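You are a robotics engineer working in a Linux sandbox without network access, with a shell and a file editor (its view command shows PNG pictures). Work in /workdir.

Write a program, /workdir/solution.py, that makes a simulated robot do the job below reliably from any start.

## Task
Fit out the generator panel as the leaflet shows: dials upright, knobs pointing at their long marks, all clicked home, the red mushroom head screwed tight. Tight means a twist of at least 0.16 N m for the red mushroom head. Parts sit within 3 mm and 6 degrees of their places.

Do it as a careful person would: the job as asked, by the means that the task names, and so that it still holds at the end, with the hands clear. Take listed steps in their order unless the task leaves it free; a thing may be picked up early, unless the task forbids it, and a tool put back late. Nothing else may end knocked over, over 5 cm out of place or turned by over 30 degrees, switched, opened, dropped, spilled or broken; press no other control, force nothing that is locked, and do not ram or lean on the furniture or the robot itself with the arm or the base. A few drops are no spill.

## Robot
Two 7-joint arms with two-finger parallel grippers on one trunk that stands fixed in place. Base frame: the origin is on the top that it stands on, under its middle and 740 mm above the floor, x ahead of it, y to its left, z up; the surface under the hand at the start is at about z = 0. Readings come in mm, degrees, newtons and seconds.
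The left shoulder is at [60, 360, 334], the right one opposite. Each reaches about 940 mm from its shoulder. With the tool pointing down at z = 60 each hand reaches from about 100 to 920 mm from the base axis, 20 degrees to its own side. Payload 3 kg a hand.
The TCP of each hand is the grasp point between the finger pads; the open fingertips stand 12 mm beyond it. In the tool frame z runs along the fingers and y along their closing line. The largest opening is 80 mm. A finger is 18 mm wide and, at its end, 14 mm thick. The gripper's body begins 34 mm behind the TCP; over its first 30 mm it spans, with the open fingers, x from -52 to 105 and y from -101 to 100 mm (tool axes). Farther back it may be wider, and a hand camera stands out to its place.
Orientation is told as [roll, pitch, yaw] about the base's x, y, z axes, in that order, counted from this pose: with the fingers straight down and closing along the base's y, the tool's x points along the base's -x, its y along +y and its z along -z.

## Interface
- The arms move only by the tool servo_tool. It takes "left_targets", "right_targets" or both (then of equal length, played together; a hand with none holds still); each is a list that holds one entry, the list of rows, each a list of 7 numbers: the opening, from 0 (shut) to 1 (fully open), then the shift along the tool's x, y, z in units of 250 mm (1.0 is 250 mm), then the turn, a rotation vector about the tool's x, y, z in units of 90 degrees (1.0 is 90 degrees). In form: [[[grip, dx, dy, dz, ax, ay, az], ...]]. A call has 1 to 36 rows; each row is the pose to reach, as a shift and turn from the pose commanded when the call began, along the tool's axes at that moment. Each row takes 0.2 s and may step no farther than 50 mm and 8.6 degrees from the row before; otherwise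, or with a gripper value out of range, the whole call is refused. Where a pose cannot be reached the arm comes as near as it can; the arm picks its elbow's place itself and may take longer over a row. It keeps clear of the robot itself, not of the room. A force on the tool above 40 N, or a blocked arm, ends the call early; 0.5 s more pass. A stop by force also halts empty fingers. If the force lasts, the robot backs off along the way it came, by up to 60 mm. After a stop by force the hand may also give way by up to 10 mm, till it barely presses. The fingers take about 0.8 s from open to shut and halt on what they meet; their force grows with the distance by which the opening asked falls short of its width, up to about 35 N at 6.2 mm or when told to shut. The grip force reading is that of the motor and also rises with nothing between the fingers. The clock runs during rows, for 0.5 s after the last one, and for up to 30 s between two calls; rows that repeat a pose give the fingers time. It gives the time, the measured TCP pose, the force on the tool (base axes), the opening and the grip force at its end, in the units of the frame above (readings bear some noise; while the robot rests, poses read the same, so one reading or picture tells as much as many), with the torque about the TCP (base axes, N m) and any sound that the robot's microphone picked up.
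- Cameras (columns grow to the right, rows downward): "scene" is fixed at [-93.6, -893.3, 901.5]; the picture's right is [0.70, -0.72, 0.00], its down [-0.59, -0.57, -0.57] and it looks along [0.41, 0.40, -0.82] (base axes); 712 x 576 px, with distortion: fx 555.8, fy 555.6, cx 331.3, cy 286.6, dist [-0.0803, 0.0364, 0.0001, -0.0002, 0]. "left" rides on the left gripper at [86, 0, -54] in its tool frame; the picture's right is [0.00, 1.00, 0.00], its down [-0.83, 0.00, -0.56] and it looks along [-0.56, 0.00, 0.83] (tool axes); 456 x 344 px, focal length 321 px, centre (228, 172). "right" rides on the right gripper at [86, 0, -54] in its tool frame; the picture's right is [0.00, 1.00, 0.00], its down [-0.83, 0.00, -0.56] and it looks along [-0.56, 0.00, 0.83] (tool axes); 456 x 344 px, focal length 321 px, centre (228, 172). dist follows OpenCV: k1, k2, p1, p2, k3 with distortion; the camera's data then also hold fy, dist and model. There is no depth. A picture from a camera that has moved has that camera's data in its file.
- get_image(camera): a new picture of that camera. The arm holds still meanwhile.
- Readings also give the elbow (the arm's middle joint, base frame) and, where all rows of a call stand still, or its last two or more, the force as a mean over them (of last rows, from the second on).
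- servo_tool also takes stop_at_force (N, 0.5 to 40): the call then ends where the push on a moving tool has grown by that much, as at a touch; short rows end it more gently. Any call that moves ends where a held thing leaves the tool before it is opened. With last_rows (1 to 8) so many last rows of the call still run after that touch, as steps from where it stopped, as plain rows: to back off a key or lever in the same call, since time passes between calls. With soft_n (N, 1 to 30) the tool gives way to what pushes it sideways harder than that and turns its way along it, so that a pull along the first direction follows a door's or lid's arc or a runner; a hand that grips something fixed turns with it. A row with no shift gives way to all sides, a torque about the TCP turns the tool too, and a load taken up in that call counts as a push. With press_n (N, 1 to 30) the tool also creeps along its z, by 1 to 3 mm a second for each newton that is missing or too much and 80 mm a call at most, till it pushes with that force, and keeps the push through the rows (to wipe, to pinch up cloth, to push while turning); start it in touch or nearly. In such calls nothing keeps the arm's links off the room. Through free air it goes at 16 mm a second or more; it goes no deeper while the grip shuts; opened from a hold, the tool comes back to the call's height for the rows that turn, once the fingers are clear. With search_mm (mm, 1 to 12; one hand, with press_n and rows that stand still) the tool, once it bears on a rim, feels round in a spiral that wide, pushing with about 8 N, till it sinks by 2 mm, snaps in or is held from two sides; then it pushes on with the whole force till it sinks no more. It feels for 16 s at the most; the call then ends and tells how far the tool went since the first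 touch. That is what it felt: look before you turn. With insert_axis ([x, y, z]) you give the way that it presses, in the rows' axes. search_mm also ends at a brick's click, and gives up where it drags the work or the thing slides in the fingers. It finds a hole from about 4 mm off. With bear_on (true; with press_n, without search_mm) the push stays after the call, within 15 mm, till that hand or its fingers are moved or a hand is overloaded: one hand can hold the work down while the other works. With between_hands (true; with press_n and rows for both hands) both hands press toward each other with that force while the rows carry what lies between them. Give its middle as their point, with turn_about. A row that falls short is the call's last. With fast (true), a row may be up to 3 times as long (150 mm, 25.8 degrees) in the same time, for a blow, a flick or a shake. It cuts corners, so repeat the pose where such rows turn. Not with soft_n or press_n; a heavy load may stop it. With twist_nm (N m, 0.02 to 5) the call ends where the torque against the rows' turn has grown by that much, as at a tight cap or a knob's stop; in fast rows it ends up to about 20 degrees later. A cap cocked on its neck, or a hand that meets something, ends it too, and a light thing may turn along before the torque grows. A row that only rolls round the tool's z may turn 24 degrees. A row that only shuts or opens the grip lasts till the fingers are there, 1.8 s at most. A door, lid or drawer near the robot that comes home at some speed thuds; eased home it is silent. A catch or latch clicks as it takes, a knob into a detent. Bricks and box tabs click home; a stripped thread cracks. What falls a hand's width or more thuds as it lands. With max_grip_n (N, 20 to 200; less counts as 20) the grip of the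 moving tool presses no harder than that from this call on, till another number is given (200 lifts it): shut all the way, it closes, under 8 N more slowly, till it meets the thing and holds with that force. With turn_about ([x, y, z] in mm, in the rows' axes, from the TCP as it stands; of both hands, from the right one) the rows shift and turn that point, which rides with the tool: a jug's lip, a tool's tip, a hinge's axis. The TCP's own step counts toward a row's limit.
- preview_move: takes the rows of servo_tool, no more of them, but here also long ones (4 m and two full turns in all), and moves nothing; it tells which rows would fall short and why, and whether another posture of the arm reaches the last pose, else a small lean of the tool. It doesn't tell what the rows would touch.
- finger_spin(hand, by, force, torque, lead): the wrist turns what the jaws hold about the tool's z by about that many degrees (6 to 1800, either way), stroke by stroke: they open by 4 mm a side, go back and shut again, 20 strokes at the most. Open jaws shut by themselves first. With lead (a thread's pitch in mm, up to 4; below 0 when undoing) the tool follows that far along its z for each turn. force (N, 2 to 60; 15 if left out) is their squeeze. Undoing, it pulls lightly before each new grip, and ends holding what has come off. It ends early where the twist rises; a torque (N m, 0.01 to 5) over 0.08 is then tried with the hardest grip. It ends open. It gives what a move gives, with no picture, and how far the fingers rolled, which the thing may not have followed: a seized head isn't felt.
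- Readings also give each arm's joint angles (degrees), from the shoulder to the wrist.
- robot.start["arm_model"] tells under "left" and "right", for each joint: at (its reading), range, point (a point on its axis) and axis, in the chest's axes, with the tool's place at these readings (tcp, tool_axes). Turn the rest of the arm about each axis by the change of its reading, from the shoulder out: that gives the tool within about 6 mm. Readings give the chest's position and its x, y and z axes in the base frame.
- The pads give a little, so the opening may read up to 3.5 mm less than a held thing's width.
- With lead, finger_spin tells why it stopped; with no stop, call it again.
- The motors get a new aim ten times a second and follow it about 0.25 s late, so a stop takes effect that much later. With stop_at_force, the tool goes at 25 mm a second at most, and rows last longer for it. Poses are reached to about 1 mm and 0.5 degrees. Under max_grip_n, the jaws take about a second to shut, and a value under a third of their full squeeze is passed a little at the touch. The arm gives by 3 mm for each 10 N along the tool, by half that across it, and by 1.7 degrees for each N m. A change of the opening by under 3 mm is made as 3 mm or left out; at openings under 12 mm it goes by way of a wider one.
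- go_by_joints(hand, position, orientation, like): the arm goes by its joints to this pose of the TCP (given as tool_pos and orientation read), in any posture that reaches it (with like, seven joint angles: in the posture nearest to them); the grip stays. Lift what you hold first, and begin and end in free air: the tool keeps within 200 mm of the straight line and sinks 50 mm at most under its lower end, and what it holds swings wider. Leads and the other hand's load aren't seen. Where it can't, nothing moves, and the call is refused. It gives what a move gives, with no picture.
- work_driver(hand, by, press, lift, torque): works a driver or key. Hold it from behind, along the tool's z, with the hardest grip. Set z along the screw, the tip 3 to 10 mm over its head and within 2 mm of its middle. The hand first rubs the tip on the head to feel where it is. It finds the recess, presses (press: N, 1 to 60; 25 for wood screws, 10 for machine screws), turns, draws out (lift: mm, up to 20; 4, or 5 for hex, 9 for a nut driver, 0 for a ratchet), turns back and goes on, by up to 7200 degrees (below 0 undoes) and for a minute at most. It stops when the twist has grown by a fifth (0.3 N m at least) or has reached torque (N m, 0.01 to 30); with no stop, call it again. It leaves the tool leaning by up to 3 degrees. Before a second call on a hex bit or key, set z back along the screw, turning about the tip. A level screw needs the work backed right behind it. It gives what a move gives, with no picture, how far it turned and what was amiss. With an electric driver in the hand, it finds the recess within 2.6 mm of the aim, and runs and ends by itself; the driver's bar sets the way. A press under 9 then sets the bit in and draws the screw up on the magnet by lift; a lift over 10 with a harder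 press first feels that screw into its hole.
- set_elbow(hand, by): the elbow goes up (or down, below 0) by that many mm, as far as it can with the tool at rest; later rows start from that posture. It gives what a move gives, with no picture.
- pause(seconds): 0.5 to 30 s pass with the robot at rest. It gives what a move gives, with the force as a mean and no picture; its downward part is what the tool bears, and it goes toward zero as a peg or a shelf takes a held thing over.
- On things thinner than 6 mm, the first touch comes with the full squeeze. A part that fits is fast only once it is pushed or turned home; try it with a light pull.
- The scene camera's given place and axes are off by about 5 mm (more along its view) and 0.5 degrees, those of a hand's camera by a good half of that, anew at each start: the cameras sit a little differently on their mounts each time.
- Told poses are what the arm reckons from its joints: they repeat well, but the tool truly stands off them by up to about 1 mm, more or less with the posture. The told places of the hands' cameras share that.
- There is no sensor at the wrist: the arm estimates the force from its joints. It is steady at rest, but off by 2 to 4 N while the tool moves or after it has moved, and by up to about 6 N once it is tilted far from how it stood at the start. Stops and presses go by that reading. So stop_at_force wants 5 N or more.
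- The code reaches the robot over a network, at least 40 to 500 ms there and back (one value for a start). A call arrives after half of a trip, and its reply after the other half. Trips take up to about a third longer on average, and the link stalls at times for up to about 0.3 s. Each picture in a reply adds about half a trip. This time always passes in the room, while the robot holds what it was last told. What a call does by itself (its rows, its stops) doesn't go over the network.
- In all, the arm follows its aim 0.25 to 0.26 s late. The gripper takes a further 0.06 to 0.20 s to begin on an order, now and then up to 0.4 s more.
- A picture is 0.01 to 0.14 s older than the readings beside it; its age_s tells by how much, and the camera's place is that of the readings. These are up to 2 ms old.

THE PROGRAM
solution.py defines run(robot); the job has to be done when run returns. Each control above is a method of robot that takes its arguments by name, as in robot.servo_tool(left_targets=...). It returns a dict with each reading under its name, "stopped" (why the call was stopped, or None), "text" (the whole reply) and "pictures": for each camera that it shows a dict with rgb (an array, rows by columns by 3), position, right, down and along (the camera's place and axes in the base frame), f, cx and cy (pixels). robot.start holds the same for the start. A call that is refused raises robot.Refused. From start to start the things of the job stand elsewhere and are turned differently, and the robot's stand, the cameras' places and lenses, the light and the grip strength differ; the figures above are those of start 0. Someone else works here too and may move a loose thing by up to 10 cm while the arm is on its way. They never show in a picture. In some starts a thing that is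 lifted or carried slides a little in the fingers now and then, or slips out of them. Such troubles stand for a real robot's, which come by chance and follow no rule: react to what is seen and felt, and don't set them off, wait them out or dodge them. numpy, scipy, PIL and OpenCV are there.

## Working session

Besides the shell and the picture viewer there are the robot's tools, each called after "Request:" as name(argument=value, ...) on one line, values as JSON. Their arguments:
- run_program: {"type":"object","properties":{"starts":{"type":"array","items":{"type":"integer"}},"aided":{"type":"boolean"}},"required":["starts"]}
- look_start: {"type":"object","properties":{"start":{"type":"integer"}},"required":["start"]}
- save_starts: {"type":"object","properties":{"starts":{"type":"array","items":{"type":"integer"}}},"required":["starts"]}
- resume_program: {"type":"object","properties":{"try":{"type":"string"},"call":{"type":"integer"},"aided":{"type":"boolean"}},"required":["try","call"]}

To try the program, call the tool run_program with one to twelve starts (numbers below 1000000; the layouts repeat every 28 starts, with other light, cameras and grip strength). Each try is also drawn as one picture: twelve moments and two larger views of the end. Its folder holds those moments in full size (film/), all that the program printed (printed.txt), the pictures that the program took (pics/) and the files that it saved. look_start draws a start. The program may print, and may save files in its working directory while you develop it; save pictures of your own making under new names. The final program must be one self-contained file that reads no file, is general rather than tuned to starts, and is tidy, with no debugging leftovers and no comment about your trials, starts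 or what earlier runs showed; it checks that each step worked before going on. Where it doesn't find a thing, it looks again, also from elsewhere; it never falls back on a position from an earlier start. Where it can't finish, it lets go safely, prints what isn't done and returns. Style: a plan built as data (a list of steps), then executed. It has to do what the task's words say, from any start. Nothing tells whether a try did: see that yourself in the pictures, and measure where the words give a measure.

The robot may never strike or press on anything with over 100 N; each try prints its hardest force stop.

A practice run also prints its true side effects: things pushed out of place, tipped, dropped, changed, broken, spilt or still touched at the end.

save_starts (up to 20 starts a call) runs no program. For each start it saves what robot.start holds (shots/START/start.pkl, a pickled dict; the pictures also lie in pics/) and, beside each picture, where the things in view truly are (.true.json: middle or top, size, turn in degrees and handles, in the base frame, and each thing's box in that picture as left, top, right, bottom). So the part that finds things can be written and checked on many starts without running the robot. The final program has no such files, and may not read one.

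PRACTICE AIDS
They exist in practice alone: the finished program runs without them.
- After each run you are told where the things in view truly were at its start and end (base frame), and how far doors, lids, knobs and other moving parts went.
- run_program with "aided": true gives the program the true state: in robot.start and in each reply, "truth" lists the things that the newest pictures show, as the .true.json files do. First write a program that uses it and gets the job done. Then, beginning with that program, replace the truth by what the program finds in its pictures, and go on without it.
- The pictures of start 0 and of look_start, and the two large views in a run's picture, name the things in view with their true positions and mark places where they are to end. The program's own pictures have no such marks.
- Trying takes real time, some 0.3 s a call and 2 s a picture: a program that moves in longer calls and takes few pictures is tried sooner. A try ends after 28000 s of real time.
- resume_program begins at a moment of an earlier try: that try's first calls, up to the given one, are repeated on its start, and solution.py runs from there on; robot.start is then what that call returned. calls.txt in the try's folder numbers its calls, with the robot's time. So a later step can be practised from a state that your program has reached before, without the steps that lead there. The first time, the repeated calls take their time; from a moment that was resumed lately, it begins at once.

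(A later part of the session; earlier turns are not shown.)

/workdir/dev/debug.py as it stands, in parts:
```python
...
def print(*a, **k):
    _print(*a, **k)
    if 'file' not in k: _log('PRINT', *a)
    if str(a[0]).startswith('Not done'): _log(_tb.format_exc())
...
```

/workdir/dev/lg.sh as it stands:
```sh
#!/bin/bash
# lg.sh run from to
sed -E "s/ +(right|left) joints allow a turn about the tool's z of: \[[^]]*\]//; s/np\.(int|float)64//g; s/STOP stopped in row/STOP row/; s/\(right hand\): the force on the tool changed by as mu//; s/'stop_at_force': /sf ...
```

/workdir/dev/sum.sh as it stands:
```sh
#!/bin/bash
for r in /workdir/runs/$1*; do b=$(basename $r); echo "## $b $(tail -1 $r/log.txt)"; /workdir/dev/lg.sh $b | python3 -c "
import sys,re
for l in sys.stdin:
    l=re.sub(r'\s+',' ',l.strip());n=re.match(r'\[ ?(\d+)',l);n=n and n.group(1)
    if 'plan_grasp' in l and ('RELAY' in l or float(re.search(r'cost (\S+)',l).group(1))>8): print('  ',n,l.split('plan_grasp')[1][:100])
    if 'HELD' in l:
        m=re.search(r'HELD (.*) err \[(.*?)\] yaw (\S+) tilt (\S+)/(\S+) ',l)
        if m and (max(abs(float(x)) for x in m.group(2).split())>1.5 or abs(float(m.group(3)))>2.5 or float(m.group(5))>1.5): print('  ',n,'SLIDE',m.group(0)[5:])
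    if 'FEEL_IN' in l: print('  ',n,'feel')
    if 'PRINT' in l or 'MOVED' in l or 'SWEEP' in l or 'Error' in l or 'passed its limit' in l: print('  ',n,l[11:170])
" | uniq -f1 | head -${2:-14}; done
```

Request:
run_program(starts=[28,29,32,40,44,45,46,47,48,49,50,51], aided=true)

```text
start 28: the program ran to its end; ended at 701 s after 331 calls; force stops 0; side effects: none; picture: runs/026_start28/film.png
truly, at the start (base frame, mm): yellow stop collar middle [492.0, -219.0, 5.0], turned -105.0 degrees; black panel meter middle [138.0, -156.0, 21.0], turned -97.0 degrees; grey panel meter middle [439.0, -137.0, 21.0], turned -98.0 degrees; white panel meter middle [291.0, -152.0, 21.0], turned -71.0 degrees; white pilot lamp middle [349.0, -707.0, 19.0], turned -86.0 degrees; yellow pilot lamp middle [241.0, -669.0, 19.0], turned -97.0 degrees; green pilot lamp middle [171.0, -692.0, 19.0], turned -118.0 degrees; blue pilot lamp middle [419.0, -644.0, 19.0], turned -97.0 degrees; red pilot lamp middle [297.0, -696.0, 19.0], turned -79.0 degrees; square green pushbutton middle [362.0, -642.0, 19.0], turned -62.0 degrees; square red pushbutton middle [410.0, -721.0, 19.0], turned -80.0 degrees; square black pushbutton middle [167.0, -641.0, 19.0], turned -92.0 degrees; black pointer knob middle [298.0, -246.0, 10.0], turned -76.0 degrees; blue pointer knob middle [183.0, -294.0, 10.0], turned -86.0 degrees; red mushroom head middle [363.0, -208.0, 13.0], turned -97.0 degrees; leaflet middle [556.0, -543.0, 133.0], turned -89.0 degrees
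truly, at the end (base frame, mm): yellow stop collar middle [390.0, -562.0, 55.0], turned 44.0 degrees; black panel meter middle [390.0, -342.0, 41.0], turned -91.0 degrees; grey panel meter middle [390.0, -416.0, 41.0], turned -91.0 degrees; white panel meter middle [390.0, -490.0, 41.0], turned -90.0 degrees; white pilot lamp middle [325.0, -334.0, 45.0], turned -26.0 degrees; yellow pilot lamp middle [325.0, -392.0, 45.0], turned -46.0 degrees; green pilot lamp middle [325.0, -450.0, 45.0], turned -59.0 degrees; blue pilot lamp middle [325.0, -508.0, 45.0], turned 112.0 degrees; red pilot lamp middle [325.0, -566.0, 45.0], turned -50.0 degrees; square green pushbutton middle [268.0, -334.0, 45.0], turned -1.0 degrees; square red pushbutton middle [268.0, -392.0, 45.0], turned -90.0 degrees; square black pushbutton middle [268.0, -450.0, 45.0], turned -1.0 degrees; black pointer knob middle [268.0, -508.0, 60.0], turned -91.0 degrees; blue pointer knob middle [268.0, -566.0, 60.0], turned -89.0 degrees; red mushroom head middle [390.0, -562.0, 78.0], turned -157.0 degrees
grey meter: the grey meter does not show in its place
white meter: the white meter does not show in its place

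start 29: the program ran to its end; ended at 806 s after 331 calls; force stops 0; side effects: none; picture: runs/026_start29/film.png
truly, at the start (base frame, mm): yellow stop collar middle [423.0, -148.0, 5.0], turned -76.0 degrees; black panel meter middle [188.0, -56.0, 21.0], turned -83.0 degrees; grey panel meter middle [455.0, -31.0, 21.0], turned -86.0 degrees; white panel meter middle [292.0, -60.0, 21.0], turned -76.0 degrees; white pilot lamp middle [368.0, -622.0, 19.0], turned -105.0 degrees; yellow pilot lamp middle [176.0, -455.0, 19.0], turned -76.0 degrees; green pilot lamp middle [243.0, -592.0, 19.0], turned -77.0 degrees; blue pilot lamp middle [418.0, -582.0, 19.0], turned -104.0 degrees; red pilot lamp middle [300.0, -643.0, 19.0], turned -91.0 degrees; square green pushbutton middle [346.0, -571.0, 19.0], turned -105.0 degrees; square red pushbutton middle [421.0, -652.0, 19.0], turned -76.0 degrees; square black pushbutton middle [178.0, -509.0, 19.0], turned -53.0 degrees; black pointer knob middle [168.0, -144.0, 10.0], turned -125.0 degrees; blue pointer knob middle [116.0, -229.0, 10.0], turned -65.0 degrees; red mushroom head middle [358.0, -106.0, 13.0], turned -89.0 degrees; leaflet middle [584.0, -394.0, 133.0], turned -89.0 degrees
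truly, at the end (base frame, mm): yellow stop collar middle [390.0, -461.0, 55.0], turned 142.0 degrees; black panel meter middle [390.0, -242.0, 41.0], turned -90.0 degrees; grey panel meter middle [390.0, -316.0, 41.0], turned -90.0 degrees; white panel meter middle [390.0, -390.0, 41.0], turned -90.0 degrees; white pilot lamp middle [325.0, -234.0, 45.0], turned -46.0 degrees; yellow pilot lamp middle [325.0, -292.0, 45.0], turned 13.0 degrees; green pilot lamp middle [325.0, -350.0, 45.0], turned -25.0 degrees; blue pilot lamp middle [325.0, -408.0, 45.0], turned -75.0 degrees; red pilot lamp middle [325.0, -466.0, 45.0], turned -60.0 degrees; square green pushbutton middle [268.0, -234.0, 45.0], turned 0.0 degrees; square red pushbutton middle [268.0, -292.0, 45.0], turned 0.0 degrees; square black pushbutton middle [268.0, -350.0, 45.0], turned 0.0 degrees; black pointer knob middle [268.0, -408.0, 60.0], turned -89.0 degrees; blue pointer knob middle [268.0, -466.0, 60.0], turned -89.0 degrees; red mushroom head middle [390.0, -462.0, 78.0], turned -156.0 degrees

start 32: the program ran to its end; ended at 616 s after 292 calls; force stops 0; side effects: none; picture: runs/026_start32/film.png
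truly, at the start (base frame, mm): yellow stop collar middle [441.0, -115.0, 5.0], turned -103.0 degrees; black panel meter middle [132.0, -118.0, 21.0], turned -89.0 degrees; grey panel meter middle [427.0, -40.0, 21.0], turned -100.0 degrees; white panel meter middle [331.0, -62.0, 21.0], turned -108.0 degrees; white pilot lamp middle [357.0, -607.0, 19.0], turned -75.0 degrees; yellow pilot lamp middle [280.0, -532.0, 19.0], turned -87.0 degrees; green pilot lamp middle [179.0, -621.0, 19.0], turned -69.0 degrees; blue pilot lamp middle [462.0, -563.0, 19.0], turned -120.0 degrees; red pilot lamp middle [274.0, -580.0, 19.0], turned -81.0 degrees; square green pushbutton middle [349.0, -554.0, 19.0], turned -78.0 degrees; square red pushbutton middle [462.0, -627.0, 19.0], turned -104.0 degrees; square black pushbutton middle [178.0, -452.0, 19.0], turned -82.0 degrees; black pointer knob middle [200.0, -208.0, 10.0], turned -117.0 degrees; blue pointer knob middle [308.0, -135.0, 10.0], turned -56.0 degrees; red mushroom head middle [367.0, -138.0, 13.0], turned -96.0 degrees; leaflet middle [613.0, -376.0, 133.0], turned -86.0 degrees
truly, at the end (base frame, mm): yellow stop collar middle [390.0, -461.0, 55.0], turned 122.0 degrees; black panel meter middle [390.0, -242.0, 41.0], turned -90.0 degrees; grey panel meter middle [390.0, -316.0, 41.0], turned -90.0 degrees; white panel meter middle [390.0, -390.0, 41.0], turned -90.0 degrees; white pilot lamp middle [325.0, -234.0, 45.0], turned -8.0 degrees; yellow pilot lamp middle [325.0, -292.0, 45.0], turned 3.0 degrees; green pilot lamp middle [325.0, -350.0, 45.0], turned -2.0 degrees; blue pilot lamp middle [325.0, -408.0, 45.0], turned -91.0 degrees; red pilot lamp middle [325.0, -466.0, 45.0], turned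 -59.0 degrees; square green pushbutton middle [268.0, -234.0, 45.0], turned 0.0 degrees; square red pushbutton middle [268.0, -292.0, 45.0], turned -90.0 degrees; square black pushbutton middle [178.0, -452.0, 19.0], turned -82.0 degrees; black pointer knob middle [268.0, -408.0, 60.0], turned -90.0 degrees; blue pointer knob middle [268.0, -466.0, 60.0], turned -91.0 degrees; red mushroom head middle [390.0, -462.0, 78.0], turned -28.0 degrees
Not done: fit the black button: no hand can get at the black button

start 40: the program ran to its end; ended at 792 s after 375 calls; force stops 0; side effects: none; picture: runs/026_start40/film.png
truly, at the start (base frame, mm): yellow stop collar middle [460.0, -227.0, 5.0], turned -96.0 degrees; black panel meter middle [166.0, -263.0, 21.0], turned -86.0 degrees; grey panel meter middle [452.0, -147.0, 21.0], turned -104.0 degrees; white panel meter middle [350.0, -153.0, 21.0], turned -115.0 degrees; white pilot lamp middle [490.0, -675.0, 19.0], turned -125.0 degrees; yellow pilot lamp middle [250.0, -654.0, 19.0], turned -116.0 degrees; green pilot lamp middle [203.0, -719.0, 19.0], turned -105.0 degrees; blue pilot lamp middle [346.0, -717.0, 19.0], turned -102.0 degrees; red pilot lamp middle [289.0, -722.0, 19.0], turned -91.0 degrees; square green pushbutton middle [361.0, -653.0, 19.0], turned -85.0 degrees; square red pushbutton middle [484.0, -748.0, 19.0], turned -89.0 degrees; square black pushbutton middle [188.0, -660.0, 19.0], turned -104.0 degrees; black pointer knob middle [307.0, -225.0, 10.0], turned -124.0 degrees; blue pointer knob middle [177.0, -341.0, 10.0], turned -84.0 degrees; red mushroom head middle [369.0, -228.0, 13.0], turned -80.0 degrees; teal caddy middle [333.0, 25.0, 14.0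], turned -90.0 degrees
truly, at the end (base frame, mm): yellow stop collar middle [390.0, -562.0, 55.0], turned 38.0 degrees; black panel meter middle [390.0, -342.0, 41.0], turned -90.0 degrees; grey panel meter middle [390.0, -416.0, 41.0], turned -90.0 degrees; white panel meter middle [390.0, -490.0, 41.0], turned -90.0 degrees; white pilot lamp middle [325.0, -334.0, 45.0], turned -72.0 degrees; yellow pilot lamp middle [325.0, -392.0, 45.0], turned -57.0 degrees; green pilot lamp middle [325.0, -450.0, 45.0], turned -35.0 degrees; blue pilot lamp middle [325.0, -508.0, 45.0], turned -57.0 degrees; red pilot lamp middle [325.0, -566.0, 45.0], turned -32.0 degrees; square green pushbutton middle [268.0, -334.0, 45.0], turned 0.0 degrees; square red pushbutton middle [268.0, -392.0, 45.0], turned -90.0 degrees; square black pushbutton middle [268.0, -450.0, 45.0], turned 0.0 degrees; black pointer knob middle [268.0, -508.0, 60.0], turned -90.0 degrees; blue pointer knob middle [268.0, -566.0, 60.0], turned -90.0 degrees; red mushroom head middle [390.0, -562.0, 78.0], turned 61.0 degrees
white meter: things have shifted round the white meter

start 44: the program ran to its end; ended at 761 s after 335 calls; force stops 0; side effects: none; picture: runs/026_start44/film.png
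truly, at the start (base frame, mm): yellow stop collar middle [433.0, -49.0, 5.0], turned -90.0 degrees; black panel meter middle [141.0, 41.0, 21.0], turned -102.0 degrees; grey panel meter middle [414.0, 48.0, 21.0], turned -121.0 degrees; white panel meter middle [293.0, 24.0, 21.0], turned -97.0 degrees; white pilot lamp middle [417.0, -535.0, 19.0], turned -64.0 degrees; yellow pilot lamp middle [218.0, -478.0, 19.0], turned -83.0 degrees; green pilot lamp middle [245.0, -557.0, 19.0], turned -85.0 degrees; blue pilot lamp middle [435.0, -448.0, 19.0], turned -77.0 degrees; red pilot lamp middle [297.0, -503.0, 19.0], turned -100.0 degrees; square green pushbutton middle [365.0, -451.0, 19.0], turned -114.0 degrees; square red pushbutton middle [506.0, -515.0, 19.0], turned -93.0 degrees; square black pushbutton middle [209.0, -423.0, 19.0], turned -63.0 degrees; black pointer knob middle [197.0, -111.0, 10.0], turned -105.0 degrees; blue pointer knob middle [190.0, -58.0, 10.0], turned -111.0 degrees; red mushroom head middle [364.0, -26.0, 13.0], turned -109.0 degrees; leaflet middle [598.0, -174.0, 133.0], turned -87.0 degrees
truly, at the end (base frame, mm): yellow stop collar middle [390.0, -362.0, 55.0], turned -75.0 degrees; black panel meter middle [390.0, -142.0, 41.0], turned -90.0 degrees; grey panel meter middle [390.0, -216.0, 41.0], turned -90.0 degrees; white panel meter middle [390.0, -290.0, 41.0], turned -90.0 degrees; white pilot lamp middle [325.0, -134.0, 45.0], turned -4.0 degrees; yellow pilot lamp middle [325.0, -192.0, 45.0], turned -15.0 degrees; green pilot lamp middle [325.0, -250.0, 45.0], turned -5.0 degrees; blue pilot lamp middle [325.0, -308.0, 45.0], turned -61.0 degrees; red pilot lamp middle [325.0, -366.0, 45.0], turned -70.0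 degrees; square green pushbutton middle [268.0, -134.0, 45.0], turned -89.0 degrees; square red pushbutton middle [268.0, -192.0, 45.0], turned -90.0 degrees; square black pushbutton middle [268.0, -250.0, 45.0], turned 180.0 degrees; black pointer knob middle [268.0, -308.0, 60.0], turned -90.0 degrees; blue pointer knob middle [268.0, -366.0, 60.0], turned -90.0 degrees; red mushroom head middle [390.0, -362.0, 78.0], turned -145.0 degrees
black button: go_by_joints was refused: it found no way there; nothing moved

start 45: the program ran to its end; ended at 742 s after 358 calls; force stops 0; side effects: none; picture: runs/026_start45/film.png
truly, at the start (base frame, mm): black panel meter middle [152.0, -249.0, 21.0], turned -94.0 degrees; grey panel meter middle [510.0, -209.0, 21.0], turned -81.0 degrees; white panel meter middle [310.0, -138.0, 21.0], turned -127.0 degrees; white pilot lamp middle [420.0, -725.0, 19.0], turned -93.0 degrees; yellow pilot lamp middle [195.0, -542.0, 19.0], turned -66.0 degrees; green pilot lamp middle [245.0, -740.0, 19.0], turned -70.0 degrees; blue pilot lamp middle [354.0, -722.0, 19.0], turned -91.0 degrees; red pilot lamp middle [228.0, -660.0, 19.0], turned -61.0 degrees; square green pushbutton middle [361.0, -662.0, 19.0], turned -86.0 degrees; square red pushbutton middle [477.0, -726.0, 19.0], turned -89.0 degrees; square black pushbutton middle [171.0, -616.0, 19.0], turned -117.0 degrees; black pointer knob middle [304.0, -220.0, 10.0], turned -90.0 degrees; blue pointer knob middle [243.0, -230.0, 10.0], turned -108.0 degrees; red mushroom head middle [374.0, -223.0, 13.0], turned -75.0 degrees; teal caddy middle [333.0, 25.0, 14.0], turned -90.0 degrees; swab tube middle [433.0, 180.0, 40.0], turned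 -90.0 degrees
truly, at the end (base frame, mm): yellow stop collar middle [390.0, -563.0, 55.0], turned -153.0 degrees; black panel meter middle [390.0, -342.0, 41.0], turned -90.0 degrees; grey panel meter middle [390.0, -416.0, 41.0], turned -90.0 degrees; white panel meter middle [390.0, -490.0, 41.0], turned -90.0 degrees; white pilot lamp middle [325.0, -334.0, 45.0], turned -48.0 degrees; yellow pilot lamp middle [325.0, -392.0, 45.0], turned -22.0 degrees; green pilot lamp middle [325.0, -450.0, 45.0], turned -3.0 degrees; blue pilot lamp middle [325.0, -508.0, 45.0], turned -39.0 degrees; red pilot lamp middle [325.0, -566.0, 45.0], turned -1.0 degrees; square green pushbutton middle [268.0, -334.0, 45.0], turned 0.0 degrees; square red pushbutton middle [268.0, -392.0, 45.0], turned 0.0 degrees; square black pushbutton middle [268.0, -450.0, 45.0], turned -90.0 degrees; black pointer knob middle [268.0, -508.0, 60.0], turned -91.0 degrees; blue pointer knob middle [268.0, -566.0, 60.0], turned -89.0 degrees; red mushroom head middle [390.0, -562.0, 78.0], turned 4.0 degrees
black meter: the fingers missed the black meter

start 46: the program ran to its end; ended at 710 s after 313 calls; force stops 0; side effects: none; picture: runs/026_start46/film.png
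truly, at the start (base frame, mm): yellow stop collar middle [433.0, -147.0, 5.0], turned -92.0 degrees; black panel meter middle [169.0, -44.0, 21.0], turned -83.0 degrees; grey panel meter middle [467.0, -39.0, 21.0], turned -65.0 degrees; white panel meter middle [373.0, -67.0, 21.0], turned -76.0 degrees; white pilot lamp middle [437.0, -618.0, 19.0], turned -78.0 degrees; yellow pilot lamp middle [280.0, -557.0, 19.0], turned -88.0 degrees; green pilot lamp middle [194.0, -636.0, 19.0], turned -117.0 degrees; blue pilot lamp middle [367.0, -627.0, 19.0], turned -97.0 degrees; red pilot lamp middle [248.0, -612.0, 19.0], turned -82.0 degrees; square green pushbutton middle [366.0, -554.0, 19.0], turned -93.0 degrees; square red pushbutton middle [493.0, -614.0, 19.0], turned -70.0 degrees; square black pushbutton middle [198.0, -553.0, 19.0], turned -101.0 degrees; black pointer knob middle [186.0, -262.0, 10.0], turned -126.0 degrees; blue pointer knob middle [174.0, -138.0, 10.0], turned -108.0 degrees; red mushroom head middle [368.0, -137.0, 13.0], turned -84.0 degrees; leaflet middle [602.0, -319.0, 133.0], turned -95.0 degrees
truly, at the end (base frame, mm): yellow stop collar middle [390.0, -462.0, 55.0], turned 6.0 degrees; black panel meter middle [390.0, -242.0, 41.0], turned -90.0 degrees; grey panel meter middle [390.0, -316.0, 41.0], turned -90.0 degrees; white panel meter middle [390.0, -390.0, 41.0], turned -90.0 degrees; white pilot lamp middle [325.0, -234.0, 45.0], turned -18.0 degrees; yellow pilot lamp middle [325.0, -292.0, 45.0], turned -26.0 degrees; green pilot lamp middle [325.0, -350.0, 45.0], turned -49.0 degrees; blue pilot lamp middle [325.0, -408.0, 45.0], turned -66.0 degrees; red pilot lamp middle [325.0, -466.0, 45.0], turned -52.0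 degrees; square green pushbutton middle [268.0, -234.0, 45.0], turned 0.0 degrees; square red pushbutton middle [268.0, -292.0, 45.0], turned 0.0 degrees; square black pushbutton middle [268.0, -350.0, 45.0], turned 0.0 degrees; black pointer knob middle [268.0, -408.0, 60.0], turned -90.0 degrees; blue pointer knob middle [268.0, -466.0, 60.0], turned -91.0 degrees; red mushroom head middle [390.0, -462.0, 78.0], turned 22.0 degrees

start 47: the program ran to its end; ended at 735 s after 327 calls; force stops 0; side effects: none; picture: runs/026_start47/film.png
truly, at the start (base frame, mm): black panel meter middle [180.0, -209.0, 21.0], turned -86.0 degrees; grey panel meter middle [400.0, -149.0, 21.0], turned -58.0 degrees; white panel meter middle [307.0, -158.0, 21.0], turned -112.0 degrees; white pilot lamp middle [360.0, -753.0, 19.0], turned -74.0 degrees; yellow pilot lamp middle [169.0, -542.0, 19.0], turned -52.0 degrees; green pilot lamp middle [238.0, -732.0, 19.0], turned -90.0 degrees; blue pilot lamp middle [406.0, -689.0, 19.0], turned -103.0 degrees; red pilot lamp middle [230.0, -651.0, 19.0], turned -57.0 degrees; square green pushbutton middle [347.0, -656.0, 19.0], turned -61.0 degrees; square red pushbutton middle [432.0, -736.0, 19.0], turned -96.0 degrees; square black pushbutton middle [169.0, -679.0, 19.0], turned -57.0 degrees; blue pointer knob middle [241.0, -207.0, 10.0], turned -93.0 degrees; red mushroom head middle [371.0, -232.0, 13.0], turned -87.0 degrees; swab tube middle [433.0, 180.0, 40.0], turned -90.0 degrees; teal caddy middle [333.0, 25.0, 14.0], turned -90.0 degrees; small spray bottle middle [366.0, 180.0, 50.0], turned -90.0 degrees
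truly, at the end (base frame, mm): yellow stop collar middle [389.0, -562.0, 55.0], turned -173.0 degrees; black panel meter middle [390.0, -342.0, 41.0], turned -90.0 degrees; grey panel meter middle [390.0, -416.0, 41.0], turned -90.0 degrees; white panel meter middle [390.0, -490.0, 41.0], turned -90.0 degrees; white pilot lamp middle [325.0, -334.0, 45.0], turned -14.0 degrees; yellow pilot lamp middle [325.0, -392.0, 45.0], turned 9.0 degrees; green pilot lamp middle [325.0, -450.0, 45.0], turned -37.0 degrees; blue pilot lamp middle [325.0, -508.0, 45.0], turned -58.0 degrees; red pilot lamp middle [325.0, -566.0, 45.0], turned -27.0 degrees; square green pushbutton middle [268.0, -334.0, 45.0], turned 0.0 degrees; square red pushbutton middle [268.0, -392.0, 45.0], turned -90.0 degrees; square black pushbutton middle [268.0, -450.0, 45.0], turned -1.0 degrees; black pointer knob middle [268.0, -508.0, 60.0], turned -89.0 degrees; blue pointer knob middle [268.0, -566.0, 60.0], turned -91.0 degrees; red mushroom head middle [390.0, -562.0, 78.0], turned -26.0 degrees

start 48: the program ran to its end; ended at 763 s after 339 calls; force stops 0; side effects: none; picture: runs/026_start48/film.png
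truly, at the start (base frame, mm): yellow stop collar middle [481.0, -112.0, 5.0], turned -110.0 degrees; black panel meter middle [226.0, -56.0, 21.0], turned -60.0 degrees; grey panel meter middle [406.0, -60.0, 21.0], turned -90.0 degrees; white panel meter middle [330.0, -48.0, 21.0], turned -100.0 degrees; white pilot lamp middle [471.0, -539.0, 19.0], turned -113.0 degrees; yellow pilot lamp middle [257.0, -526.0, 19.0], turned -94.0 degrees; green pilot lamp middle [154.0, -545.0, 19.0], turned -97.0 degrees; blue pilot lamp middle [420.0, -547.0, 19.0], turned -87.0 degrees; red pilot lamp middle [208.0, -596.0, 19.0], turned -61.0 degrees; square green pushbutton middle [368.0, -571.0, 19.0], turned -70.0 degrees; square red pushbutton middle [431.0, -643.0, 19.0], turned -78.0 degrees; square black pushbutton middle [137.0, -495.0, 19.0], turned -110.0 degrees; black pointer knob middle [314.0, -143.0, 10.0], turned -82.0 degrees; red mushroom head middle [378.0, -130.0, 13.0], turned -93.0 degrees; leaflet middle [604.0, -406.0, 133.0], turned -89.0 degrees; teal caddy middle [333.0, 125.0, 14.0], turned -90.0 degrees
truly, at the end (base frame, mm): yellow stop collar middle [391.0, -461.0, 55.0], turned 9.0 degrees; black panel meter middle [390.0, -242.0, 41.0], turned -90.0 degrees; grey panel meter middle [390.0, -316.0, 41.0], turned -90.0 degrees; white panel meter middle [390.0, -390.0, 41.0], turned -90.0 degrees; white pilot lamp middle [325.0, -234.0, 45.0], turned 66.0 degrees; yellow pilot lamp middle [325.0, -292.0, 45.0], turned -12.0 degrees; green pilot lamp middle [325.0, -350.0, 45.0], turned -37.0 degrees; blue pilot lamp middle [325.0, -408.0, 45.0], turned -57.0 degrees; red pilot lamp middle [325.0, -466.0, 45.0], turned -24.0 degrees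; square green pushbutton middle [268.0, -234.0, 45.0], turned 0.0 degrees; square red pushbutton middle [268.0, -292.0, 45.0], turned -1.0 degrees; square black pushbutton middle [268.0, -350.0, 45.0], turned -90.0 degrees; black pointer knob middle [268.0, -408.0, 60.0], turned -90.0 degrees; blue pointer knob middle [268.0, -466.0, 60.0], turned -90.0 degrees; red mushroom head middle [390.0, -462.0, 78.0], turned -31.0 degrees
red mushroom head: things have shifted round the red mushroom head
white lamp: go_by_joints was refused: it found no way there; nothing moved

start 49: the program ran to its end; ended at 947 s after 420 calls; force stops 0; side effects: none; picture: runs/026_start49/film.png
truly, at the start (base frame, mm): yellow stop collar middle [448.0, -256.0, 5.0], turned -93.0 degrees; black panel meter middle [137.0, -192.0, 21.0], turned -82.0 degrees; grey panel meter middle [452.0, -166.0, 21.0], turned -59.0 degrees; white panel meter middle [279.0, -168.0, 21.0], turned -73.0 degrees; white pilot lamp middle [384.0, -719.0, 19.0], turned -90.0 degrees; yellow pilot lamp middle [204.0, -667.0, 19.0], turned -107.0 degrees; green pilot lamp middle [215.0, -742.0, 19.0], turned -89.0 degrees; blue pilot lamp middle [422.0, -623.0, 19.0], turned -82.0 degrees; red pilot lamp middle [305.0, -658.0, 19.0], turned -112.0 degrees; square green pushbutton middle [372.0, -659.0, 19.0], turned -81.0 degrees; square red pushbutton middle [429.0, -716.0, 19.0], turned -90.0 degrees; square black pushbutton middle [143.0, -623.0, 19.0], turned -68.0 degrees; black pointer knob middle [191.0, -297.0, 10.0], turned -70.0 degrees; blue pointer knob middle [284.0, -264.0, 10.0], turned -96.0 degrees; red mushroom head middle [352.0, -199.0, 13.0], turned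 -99.0 degrees; teal caddy middle [333.0, 25.0, 14.0], turned -90.0 degrees
truly, at the end (base frame, mm): black panel meter middle [390.0, -342.0, 41.0], turned -90.0 degrees; grey panel meter middle [390.0, -416.0, 41.0], turned -90.0 degrees; white panel meter middle [390.0, -490.0, 41.0], turned -90.0 degrees; white pilot lamp middle [325.0, -334.0, 45.0], turned -32.0 degrees; square green pushbutton middle [268.0, -334.0, 45.0], turned 1.0 degrees; blue pointer knob middle [268.0, -566.0, 60.0], turned -88.0 degrees; red mushroom head middle [390.0, -562.0, 78.0], turned -174.0 degrees
grey meter: the right arm stopped 161 mm short: stopped (right hand): the held thing left the tool; the commanded pose is now the measured one
grey meter: the grey meter slipped out of the fingers
grey meter: the grey meter slipped out of the fingers

start 50: the program ran to its end; ended at 741 s after 343 calls; force stops 0; side effects: none; picture: runs/026_start50/film.png
truly, at the start (base frame, mm): yellow stop collar middle [487.0, -239.0, 5.0], turned -84.0 degrees; black panel meter middle [132.0, -200.0, 21.0], turned -118.0 degrees; grey panel meter middle [413.0, -168.0, 21.0], turned -102.0 degrees; white panel meter middle [342.0, -153.0, 21.0], turned -95.0 degrees; white pilot lamp middle [358.0, -755.0, 19.0], turned -77.0 degrees; yellow pilot lamp middle [313.0, -660.0, 19.0], turned -81.0 degrees; green pilot lamp middle [172.0, -724.0, 19.0], turned -57.0 degrees; blue pilot lamp middle [432.0, -660.0, 19.0], turned -82.0 degrees; red pilot lamp middle [247.0, -695.0, 19.0], turned -90.0 degrees; square green pushbutton middle [373.0, -660.0, 19.0], turned -92.0 degrees; square red pushbutton middle [411.0, -721.0, 19.0], turned -60.0 degrees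; square black pushbutton middle [200.0, -639.0, 19.0], turned -109.0 degrees; black pointer knob middle [287.0, -223.0, 10.0], turned -103.0 degrees; blue pointer knob middle [183.0, -294.0, 10.0], turned -114.0 degrees; red mushroom head middle [364.0, -238.0, 13.0], turned -90.0 degrees; leaflet middle [594.0, -506.0, 133.0], turned -97.0 degrees
truly, at the end (base frame, mm): yellow stop collar middle [389.0, -562.0, 55.0], turned -144.0 degrees; black panel meter middle [390.0, -342.0, 41.0], turned -90.0 degrees; grey panel meter middle [390.0, -416.0, 41.0], turned -90.0 degrees; white panel meter middle [390.0, -490.0, 41.0], turned -90.0 degrees; white pilot lamp middle [325.0, -334.0, 45.0], turned -24.0 degrees; yellow pilot lamp middle [325.0, -392.0, 45.0], turned -29.0 degrees; green pilot lamp middle [325.0, -450.0, 45.0], turned 18.0 degrees; blue pilot lamp middle [325.0, -508.0, 45.0], turned 135.0 degrees; red pilot lamp middle [325.0, -566.0, 45.0], turned -31.0 degrees; square green pushbutton middle [268.0, -334.0, 45.0], turned 0.0 degrees; square red pushbutton middle [268.0, -392.0, 45.0], turned -92.0 degrees; square black pushbutton middle [268.0, -450.0, 45.0], turned 0.0 degrees; black pointer knob middle [268.0, -508.0, 60.0], turned -94.0 degrees; blue pointer knob middle [268.0, -566.0, 60.0], turned -90.0 degrees; red mushroom head middle [390.0, -562.0, 78.0], turned -22.0 degrees
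black meter: the fingers missed the black meter

start 51: the program ran to its end; ended at 725 s after 320 calls; force stops 0; side effects: none; picture: runs/026_start51/film.png
truly, at the start (base frame, mm): yellow stop collar middle [421.0, -256.0, 5.0], turned -91.0 degrees; grey panel meter middle [508.0, -157.0, 21.0], turned -122.0 degrees; white panel meter middle [430.0, -149.0, 21.0], turned -75.0 degrees; white pilot lamp middle [480.0, -701.0, 19.0], turned -69.0 degrees; yellow pilot lamp middle [292.0, -650.0, 19.0], turned -118.0 degrees; green pilot lamp middle [227.0, -744.0, 19.0], turned -93.0 degrees; blue pilot lamp middle [385.0, -724.0, 19.0], turned -87.0 degrees; red pilot lamp middle [180.0, -611.0, 19.0], turned -82.0 degrees; square green pushbutton middle [481.0, -619.0, 19.0], turned -64.0 degrees; square red pushbutton middle [546.0, -687.0, 19.0], turned -95.0 degrees; square black pushbutton middle [191.0, -660.0, 19.0], turned -85.0 degrees; black pointer knob middle [311.0, -200.0, 10.0], turned -85.0 degrees; red mushroom head middle [470.0, -362.0, 13.0], turned -84.0 degrees; teal caddy middle [333.0, 25.0, 14.0], turned -90.0 degrees; leaflet middle [616.0, -427.0, 133.0], turned -91.0 degrees
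truly, at the end (base frame, mm): yellow stop collar middle [390.0, -563.0, 55.0], turned 172.0 degrees; black panel meter middle [390.0, -342.0, 41.0], turned -90.0 degrees; grey panel meter middle [390.0, -416.0, 41.0], turned -90.0 degrees; white panel meter middle [390.0, -490.0, 41.0], turned -90.0 degrees; white pilot lamp middle [325.0, -334.0, 45.0], turned -39.0 degrees; yellow pilot lamp middle [325.0, -392.0, 45.0], turned -65.0 degrees; green pilot lamp middle [325.0, -450.0, 45.0], turned -33.0 degrees; blue pilot lamp middle [325.0, -508.0, 45.0], turned -42.0 degrees; red pilot lamp middle [325.0, -566.0, 45.0], turned -141.0 degrees; square green pushbutton middle [268.0, -334.0, 45.0], turned -90.0 degrees; square red pushbutton middle [268.0, -392.0, 45.0], turned 0.0 degrees; square black pushbutton middle [268.0, -450.0, 45.0], turned 0.0 degrees; black pointer knob middle [268.0, -508.0, 60.0], turned -90.0 degrees; blue pointer knob middle [268.0, -566.0, 60.0], turned -91.0 degrees; red mushroom head middle [390.0, -562.0, 78.0], turned 37.0 degrees
white meter: the white meter does not show in its place
```

```bash
cd /workdir; dev/sum.sh 026 12 | grep -v "RELAY" | cut -c1-150
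```

```text
## 026_start28 [331  908s] END
   47 PRINT grey meter: the grey meter does not show in its place
   75 PRINT white meter: the white meter does not show in its place
   304 MOVED blue pointer knob [ 183. -294. 10.] [ 185. -298. 12.] 12
## 026_start29 [331 1024s] END
   153 MOVED yellow pilot lamp [ 176. -455. 19.] [ 179. -454. 19.] 2
   244 feel
## 026_start32 [292  815s] END
   38 SLIDE black meter err [-0.4 1.1 2.5] yaw -0.4 tilt 0.3/1 
   142 SLIDE yellow lamp err [-0. 0. 2.] yaw -0.0 tilt 0.5/0 
   228 SLIDE red button err [-0.7 0.2 4.2] yaw -0.4 tilt 0.0/0 
   233 PRINT Not done: fit the black button: no hand can get at the black button
## 026_start40 [375 1112s] END
   92 SWEEP blue knob [ 202.9 -391.5 54.2] y180.0 l-25.0 r0.0 [ 202.9 -291.5 54.2] y180.0 l-25.0 r0.0
   97 MOVED blue pointer knob [ 177. -341. 10.] [ 175. -258. 10.] 0
   113 PRINT white meter: things have shifted round the white meter
   216 SLIDE green lamp err [0.1 0.1 4.4] yaw -0.0 tilt 0.1/1 
   251 SLIDE red lamp err [-0.1 0.3 2. ] yaw -0.0 tilt 0.2/0 
## 026_start44 [335  960s] END
   38 SLIDE black meter err [-0.8 -0. 4.6] yaw 0.3 tilt 0.1/0 
   163 SLIDE green lamp err [-0.4 -0.3 1.6] yaw -0.0 tilt 0.2/0 
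   250 PRINT black button: go_by_joints was refused: it found no way there; nothing moved
## 026_start45 [358 1022s] END
   48 MOVED black panel meter [138. -12. 21.] [136. 62. 21.] 0
   50 PRINT black meter: the fingers missed the black meter
## 026_start46 [313  887s] END
   146 feel
   213 SLIDE green button err [-1.6 -0.1 0.8] yaw -0.0 tilt 0.3/0 
   215 feel
   292 feel
## 026_start47 [327  942s] END
   62 SLIDE black meter err [-0.9 -0.1 5.1] yaw 0.1 tilt 0.2/0 
## 026_start48 [339  980s] END
   100 MOVED red mushroom head [ 378. -130. 13.] [ 383. -133. 13.] 0
   101 MOVED red mushroom head [ 383. -133. 13.] [ 435. -156. 13.] 0
   102 PRINT red mushroom head: things have shifted round the red mushroom head
   132 PRINT white lamp: go_by_joints was refused: it found no way there; nothing moved
## 026_start49 [420 1225s] END
   70 MOVED yellow stop collar [ 448. -256. 5.] [ 431. -254. 5.] 0
   70 PRINT grey meter: the right arm stopped 161 mm short: stopped (right hand): the held thing left the tool; the commanded pose is now the measured
   71 PRINT grey meter: the grey meter slipped out of the fingers
   129 PRINT grey meter: the grey meter slipped out of the fingers
   147 feel
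   158 SWEEP black knob [ 204.1 -346.8 53.9] y180.0 l-20.0 r0.0 [ 204.1 -246.8 53.9] y180.0 l-20.0 r0.0
   163 MOVED black pointer knob [ 191. -297. 10.] [ 190. -212. 10.] 0
   187 SLIDE white meter err [-0.1 -1.8 0.5] yaw 0.2 tilt 0.2/0 
## 026_start50 [343  959s] END
   49 MOVED black panel meter [138. -6. 21.] [166. -85. 21.] 0
   51 PRINT black meter: the fingers missed the black meter
   70 SLIDE black meter err [0.1 0.1 3.4] yaw -0.4 tilt 0.0/0 
   87 SLIDE grey meter err [-0.1 0.4 4.2] yaw -0.2 tilt 0.4/1 
   244 SLIDE green button err [-0.5 -0.5 3.7] yaw -0.2 tilt 0.3/1 
   295 SLIDE black knob err [ 0.1 -0.1 -0.4] yaw 6.5 tilt 0.3/0 
## 026_start51 [320  917s] END
   89 PRINT white meter: the white meter does not show in its place
```

```bash
cd /workdir; n=$(grep -n "===== grey meter" runs/026_start49/log.txt | cut -d: -f1); dev/lg.sh 026_start49 | tail -n +$n | grep -v "PIC\|preview" | head -62 | cut -c1-150
```

```text
[ 62  185s] ===== grey meter
[ 62  185s] plan_grasp grey meter cost 1.4 right [ 451.8 -167.3   46.4] y31.2 l15.0 r0.0 direct tilt 0.0
[ 63  189s]    r go_by [ 451.7 -167.3  159.8] y31.2 l14.8 r0.1 w56.2 F [-1.  -2.3  2.9]   
[ 64  190s]    r servo [ 451.8 -167.2  101.5] y31.3 l15.1 r0.1 w56.2 F [-0.5 -0.1  3.2]   
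[ 66  193s] review grey meter err [-0.2 -1.5 -0.5] yaw 0.3 tilt 0.0/0 foot 0.0/0.0; yellow collar (0.9s)
[ 67  196s]    r servo [ 451.8 -168.    46.6] y31.3 l15.1 r-0.4 w56.2 F [-2.1  1.   3.7] {sf(8)}  
[ 68  197s]    r servo [ 451.8 -167.9   46.7] y31.3 l15.1 r-0.4 w47.5 F [-2.   0.9  3.7]   
[ 69  201s]    r servo [ 451.5 -168.4  160.1] y31.3 l15.1 r-0.4 w47.5 F [ 0.3 -0.1  2.9]   
[ 70  203s] MOVED yellow stop collar [ 448. -256.    5.] [ 431. -254.    5.] 0
[ 70  203s]    r go_by [ 449.7 -267.6  163.2] y19.9 l15.0 r0.2 w0.0 F [-0.6  0.6  2.1]  STOP stopped (right hand): the held thing left the tool; the c
[ 70  203s] PRINT grey meter: the right arm stopped 161 mm short: stopped (right hand): the held thing left the tool; the commanded pose is now the me
[ 71  204s]    r go_by [ 357.4 -125.7  160.2] y45.3 l15.2 r-0.2 w0.0 F [-0.2 -1.4  2.1]   
[ 71  204s] PRINT grey meter: the grey meter slipped out of the fingers
[ 71  204s] LOCATE grey meter
[ 72  206s]    r servo [ 357.8 -125.9  160.1] y45.1 l15.1 r-0.1 w79.8 F [-0.2 -1.5  2.1]   
[ 73  207s]    r go_by [ 358.7 -124.9  340.4] y38.2 l9.9 r0.2 w79.8 F [-1.5 -1.1  1.5]   
[ 74  209s]    r go_by [ 487.9 -151.2  237.1] y26.0 l33.8 r0.0 w79.8 F [-2.   0.3  4.3]   
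[ 75  212s] review red mushroom head; grey meter err [ 0.6 -2.4  0.2] yaw 0.0 tilt 86.0/86 foot 21.7/-2.0; yellow collar (1.3s)
[ 75  214s] plan_grasp grey meter cost 40.6 right [ 521.1 -251.5   29.1] y-59.0 l-10.0 r0.0 RELAY tilt 86
[ 76  218s]    r go_by [ 521.5 -251.5  160.4] y-58.9 l-9.9 r0.0 w79.8 F [-0.5 -0.6  3.1]   
[ 77  220s]    r servo [ 520.6 -251.8   83.9] y-59.0 l-10.0 r0.0 w55.9 F [0.4 0.  3.1]   
[ 79  221s] review grey meter err [ 0.6 -2.4  0.2] yaw 0.0 tilt 86.0/86 foot 21.7/-2.0 (0.5s)
[ 80  224s]    r servo [ 521.8 -251.2   28.7] y-58.9 l-10.0 r0.0 w55.9 F [1.1 0.4 3.2] {sf(8)}  
[ 81  226s]    r servo [ 521.7 -251.3   28.7] y-58.9 l-10.0 r0.0 w41.4 F [0.9 0.4 3.3]   
[ 82  229s]    r servo [ 521.1 -251.1  160. ] y-59.0 l-9.9 r0.0 w41.4 F [ 0.4 -0.5  0. ]   
[ 83  239s]    r go_by [138.3  10.6 160. ] y-127.7 l-10.0 r-0.1 w41.0 F [-1.3 -0.2  2.4]   
[ 84  241s]    r servo [138.7  10.9  83.8] y-127.2 l-9.8 r0.2 w41.0 F [-0.5 -1.6  2.5]   
[ 86  245s]    r servo [138.9  10.1  40.9] y-127.5 l-10.1 r0.0 w41.0 F [-0.5 -1.   1.3] {sf(10)}  
[ 87  249s]    r servo [138.6  11.8  28.7] y-127.5 l-10.1 r0.1 w41.0 F [ 0.1 -1.   2.8] {sf(6)} STOP row 11  
[ 88  250s]    r servo [137.7  11.1  28.6] y-127.5 l-10.1 r0.1 w50.9 F [ 0.  -0.3  1.9]   
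[ 89  252s]    r servo [138.4  10.4 160.2] y-127.5 l-10.0 r0.0 w50.9 F [-0.4 -0.1  0.1]   
[ 89  252s] LOCATE grey meter
[ 90  254s]    r servo [138.4  10.4 160. ] y-127.5 l-10.1 r0.0 w80.2 F [-0.4 -0.2  0.1]   
[ 91  259s]    r go_by [139.1  11.3 340.3] y77.9 l9.9 r-0.1 w80.2 F [-0.8  0.2  1.6]   
[ 92  259s]    r go_by [138.7  12.3 340.1] y77.9 l9.9 r-0.1 w80.2 F [-1.  -0.4  1.2]   
[ 93  261s]    r go_by [146.4  49.1 237.6] y77.9 l34.1 r-0.2 w80.2 F [-0.5 -0.1  4.8]   
[ 94  265s] review white meter; grey meter err [ 0.9 -1.7  0.2] yaw 0.4 tilt 86.0/86 foot 21.7/-2.0 (3.1s)
[ 94  280s] plan_grasp grey meter cost 13.1 left [152.4  -0.4  29.9] y143.4 l-20.0 r0.0 RELAY tilt 86
[ 95  285s]    r go_by [ 304.4 -272.   760.2] y20.0 l-0.2 r0.1 w80.2 F [ 0.3 -0.1  0.9]   
[ 96  290s]    l go_by [ 340.6 -332.9  230.9] y-9.0 l25.1 r-0.1 w80.2 F [ 2.4 -0.7 -0.9]   
[ 98  294s]    l go_by [ 320.3 -309.7  230. ] y-68.9 l14.0 r-0.0 w80.2 F [ 0.3 -0.1  0.9]   
[100  298s]    l go_by [ 321.6 -340.4  231.3] y-129.0 l25.0 r-0.1 w80.2 F [ 0.9 -1.6 -0.3]   
[102  302s]    l go_by [ 324.4 -320.6  164.7] y-68.7 l7.9 r0.0 w80.2 F [ 0.6 -0.5 -0.6]   
[103  306s] calibrate [ 330.  -450.5   50. ] yaw 0.02 mount [1.89, 2.44, 2.51, 0.18, -0.11, -0.1] err 0.10 (1.6s)
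[104  310s]    l go_by [152.2  -0.  159.9] y143.6 l-19.8 r-0.1 w80.2 F [ 0.7 -0.5 -0.9]   
[105  311s]    l servo [152.4  -0.8  85.3] y143.1 l-20.2 r-0.2 w61.9 F [ 1.  -1.1  1.6]   
[107  313s] review  (0.7s)
[108  316s]    l servo [151.9  -0.8  29.8] y143.5 l-20.0 r0.5 w61.9 F [ 1.1  0.2 -0.7] {sf(8)}  
[109  319s]    l servo [151.9  -0.8  29.9] y143.5 l-20.0 r0.5 w47.9 F [ 1.   0.1 -0.5]   
[110  322s]    l servo [151.7  -0.6 159.2] y143.5 l-20.0 r0.5 w47.9 F [ 0.5 -0.7 -0.4]   
[111  332s]    l go_by [ 362.8 -131.2  160.3] y-30.2 l65.9 r-0.0 w47.9 F [ 1.  -3.7 -1.3]   
[112  333s]    l servo [ 362.2 -130.    93.8] y-29.7 l66.1 r-0.0 w47.9 F [ 1.7 -3.3 -0.3]   
[114  338s]    l servo [ 363.1 -130.5   50.2] y-30.2 l66.1 r0.0 w47.9 F [ 1.6 -1.8 -0.2] {sf(10)}  
[115  342s]    l servo [ 363.3 -130.5   40.7] y-29.9 l66.1 r0.2 w47.9 F [ 2.5 -2.3  0.6] {sf(6)} STOP row 10 (left hand): the force on the tool change
[116  343s]    l servo [ 363.3 -130.4   40.7] y-29.9 l65.7 r-0.0 w56.6 F [ 1.6 -3.5 -1.2]   
[117  345s]    l servo [ 363.  -131.3  160.1] y-29.9 l65.8 r0.0 w56.6 F [ 0.9 -3.6  0.1]   
[117  345s] LOCATE grey meter
[118  347s]    l go_by [537.9  71.7 309.4] y-11.6 l45.2 r2.4 w56.6 F [ 0.6 -2.1 -0.4]  STOP stopped (left hand): the arm was blocked; the commanded po
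[119  349s]    l go_by [525.5  75.6 313.1] y-11.7 l45.0 r2.3 w56.6 F [ 2.4 -2.1  0. ]  STOP stopped (left hand): the arm was blocked; the commanded po
[120  352s]    l go_by [379.6 560.1 560.1] y30.0 l-0.1 r0.1 w56.6 F [ 0.7 -0.2  0.8]   hardest press of base, trunk or arm so far: 54 N | stops so far
[121  354s]    r go_by [ 394.9 -222.4  237.3] y22.3 l34.2 r-0.2 w80.2 F [-0.6  0.5  4.7]   hardest press of base, trunk or arm so far: 54 N | stops so
[122  356s] review white meter; yellow collar; red mushroom head; blue knob; grey meter err [-1.3 -1.2 -0.5] yaw 0.6 tilt 0.0/0 foot 0.0/0.0 (1.0s)
```

```bash
cd /workdir; ls runs/026_start49/film; grep -n "^1[12][089] \|^117 " runs/026_start49/calls.txt | cut -c1-250; grep "\[11[89]\|\[120" runs/026_start49/log.txt | cut -c150-420; python - <<'E'
import cv2,glob
f=sorted(glob.glob('/workdir/runs/026_start49/film/*'))
a=[cv2.imread(x) for x in (f[3],f[4])];print(a[0].shape)
import numpy as np
cv2.imwrite('/workdir/view/a.png',np.hstack(a))
E
```

```text
00_0s.png
01_22s.png
02_74s.png
03_99s.png
04_145s.png
05_185s.png
06_266s.png
07_351s.png
08_491s.png
09_663s.png
10_861s.png
11_947s.png
110:110 229.3 s servo_tool
117:117 246.4 s servo_tool
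118:118 249.2 s go_by_joints
119:119 251.1 s go_by_joints
120:120 253.9 s go_by_joints
128:128 267.9 s servo_tool
129:129 269.4 s servo_tool
ose is now th the left wrist leant on something, up to 114 N | hardest press of base, trunk or arm so far: 54 N | stops so far: 1
ose is now th the left wrist leant on something, up to 52 N | hardest press of base, trunk or arm so far: 54 N | stops so far: 2
r: 2
(400, 640, 3)
```

View /workdir/view/a.png

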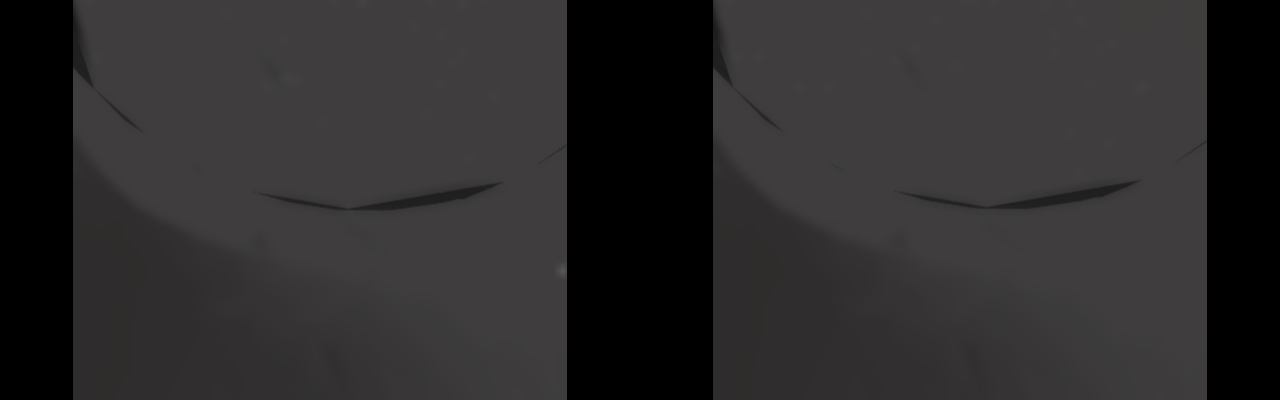

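```bash
cd /workdir; python - <<'E'
import cv2,glob,numpy as np
a=[cv2.imread(x) for x in ('shots/21/pics/000_scene.png','shots/3/pics/000_scene.png')]
cv2.imwrite('/workdir/view/a.png',np.hstack(a))
E
ls shots/21/pics
```

```text
000_left.json
000_left.png
000_left.true.json
000_right.json
000_right.png
000_right.true.json
000_scene.json
000_scene.png
000_scene.true.json
```

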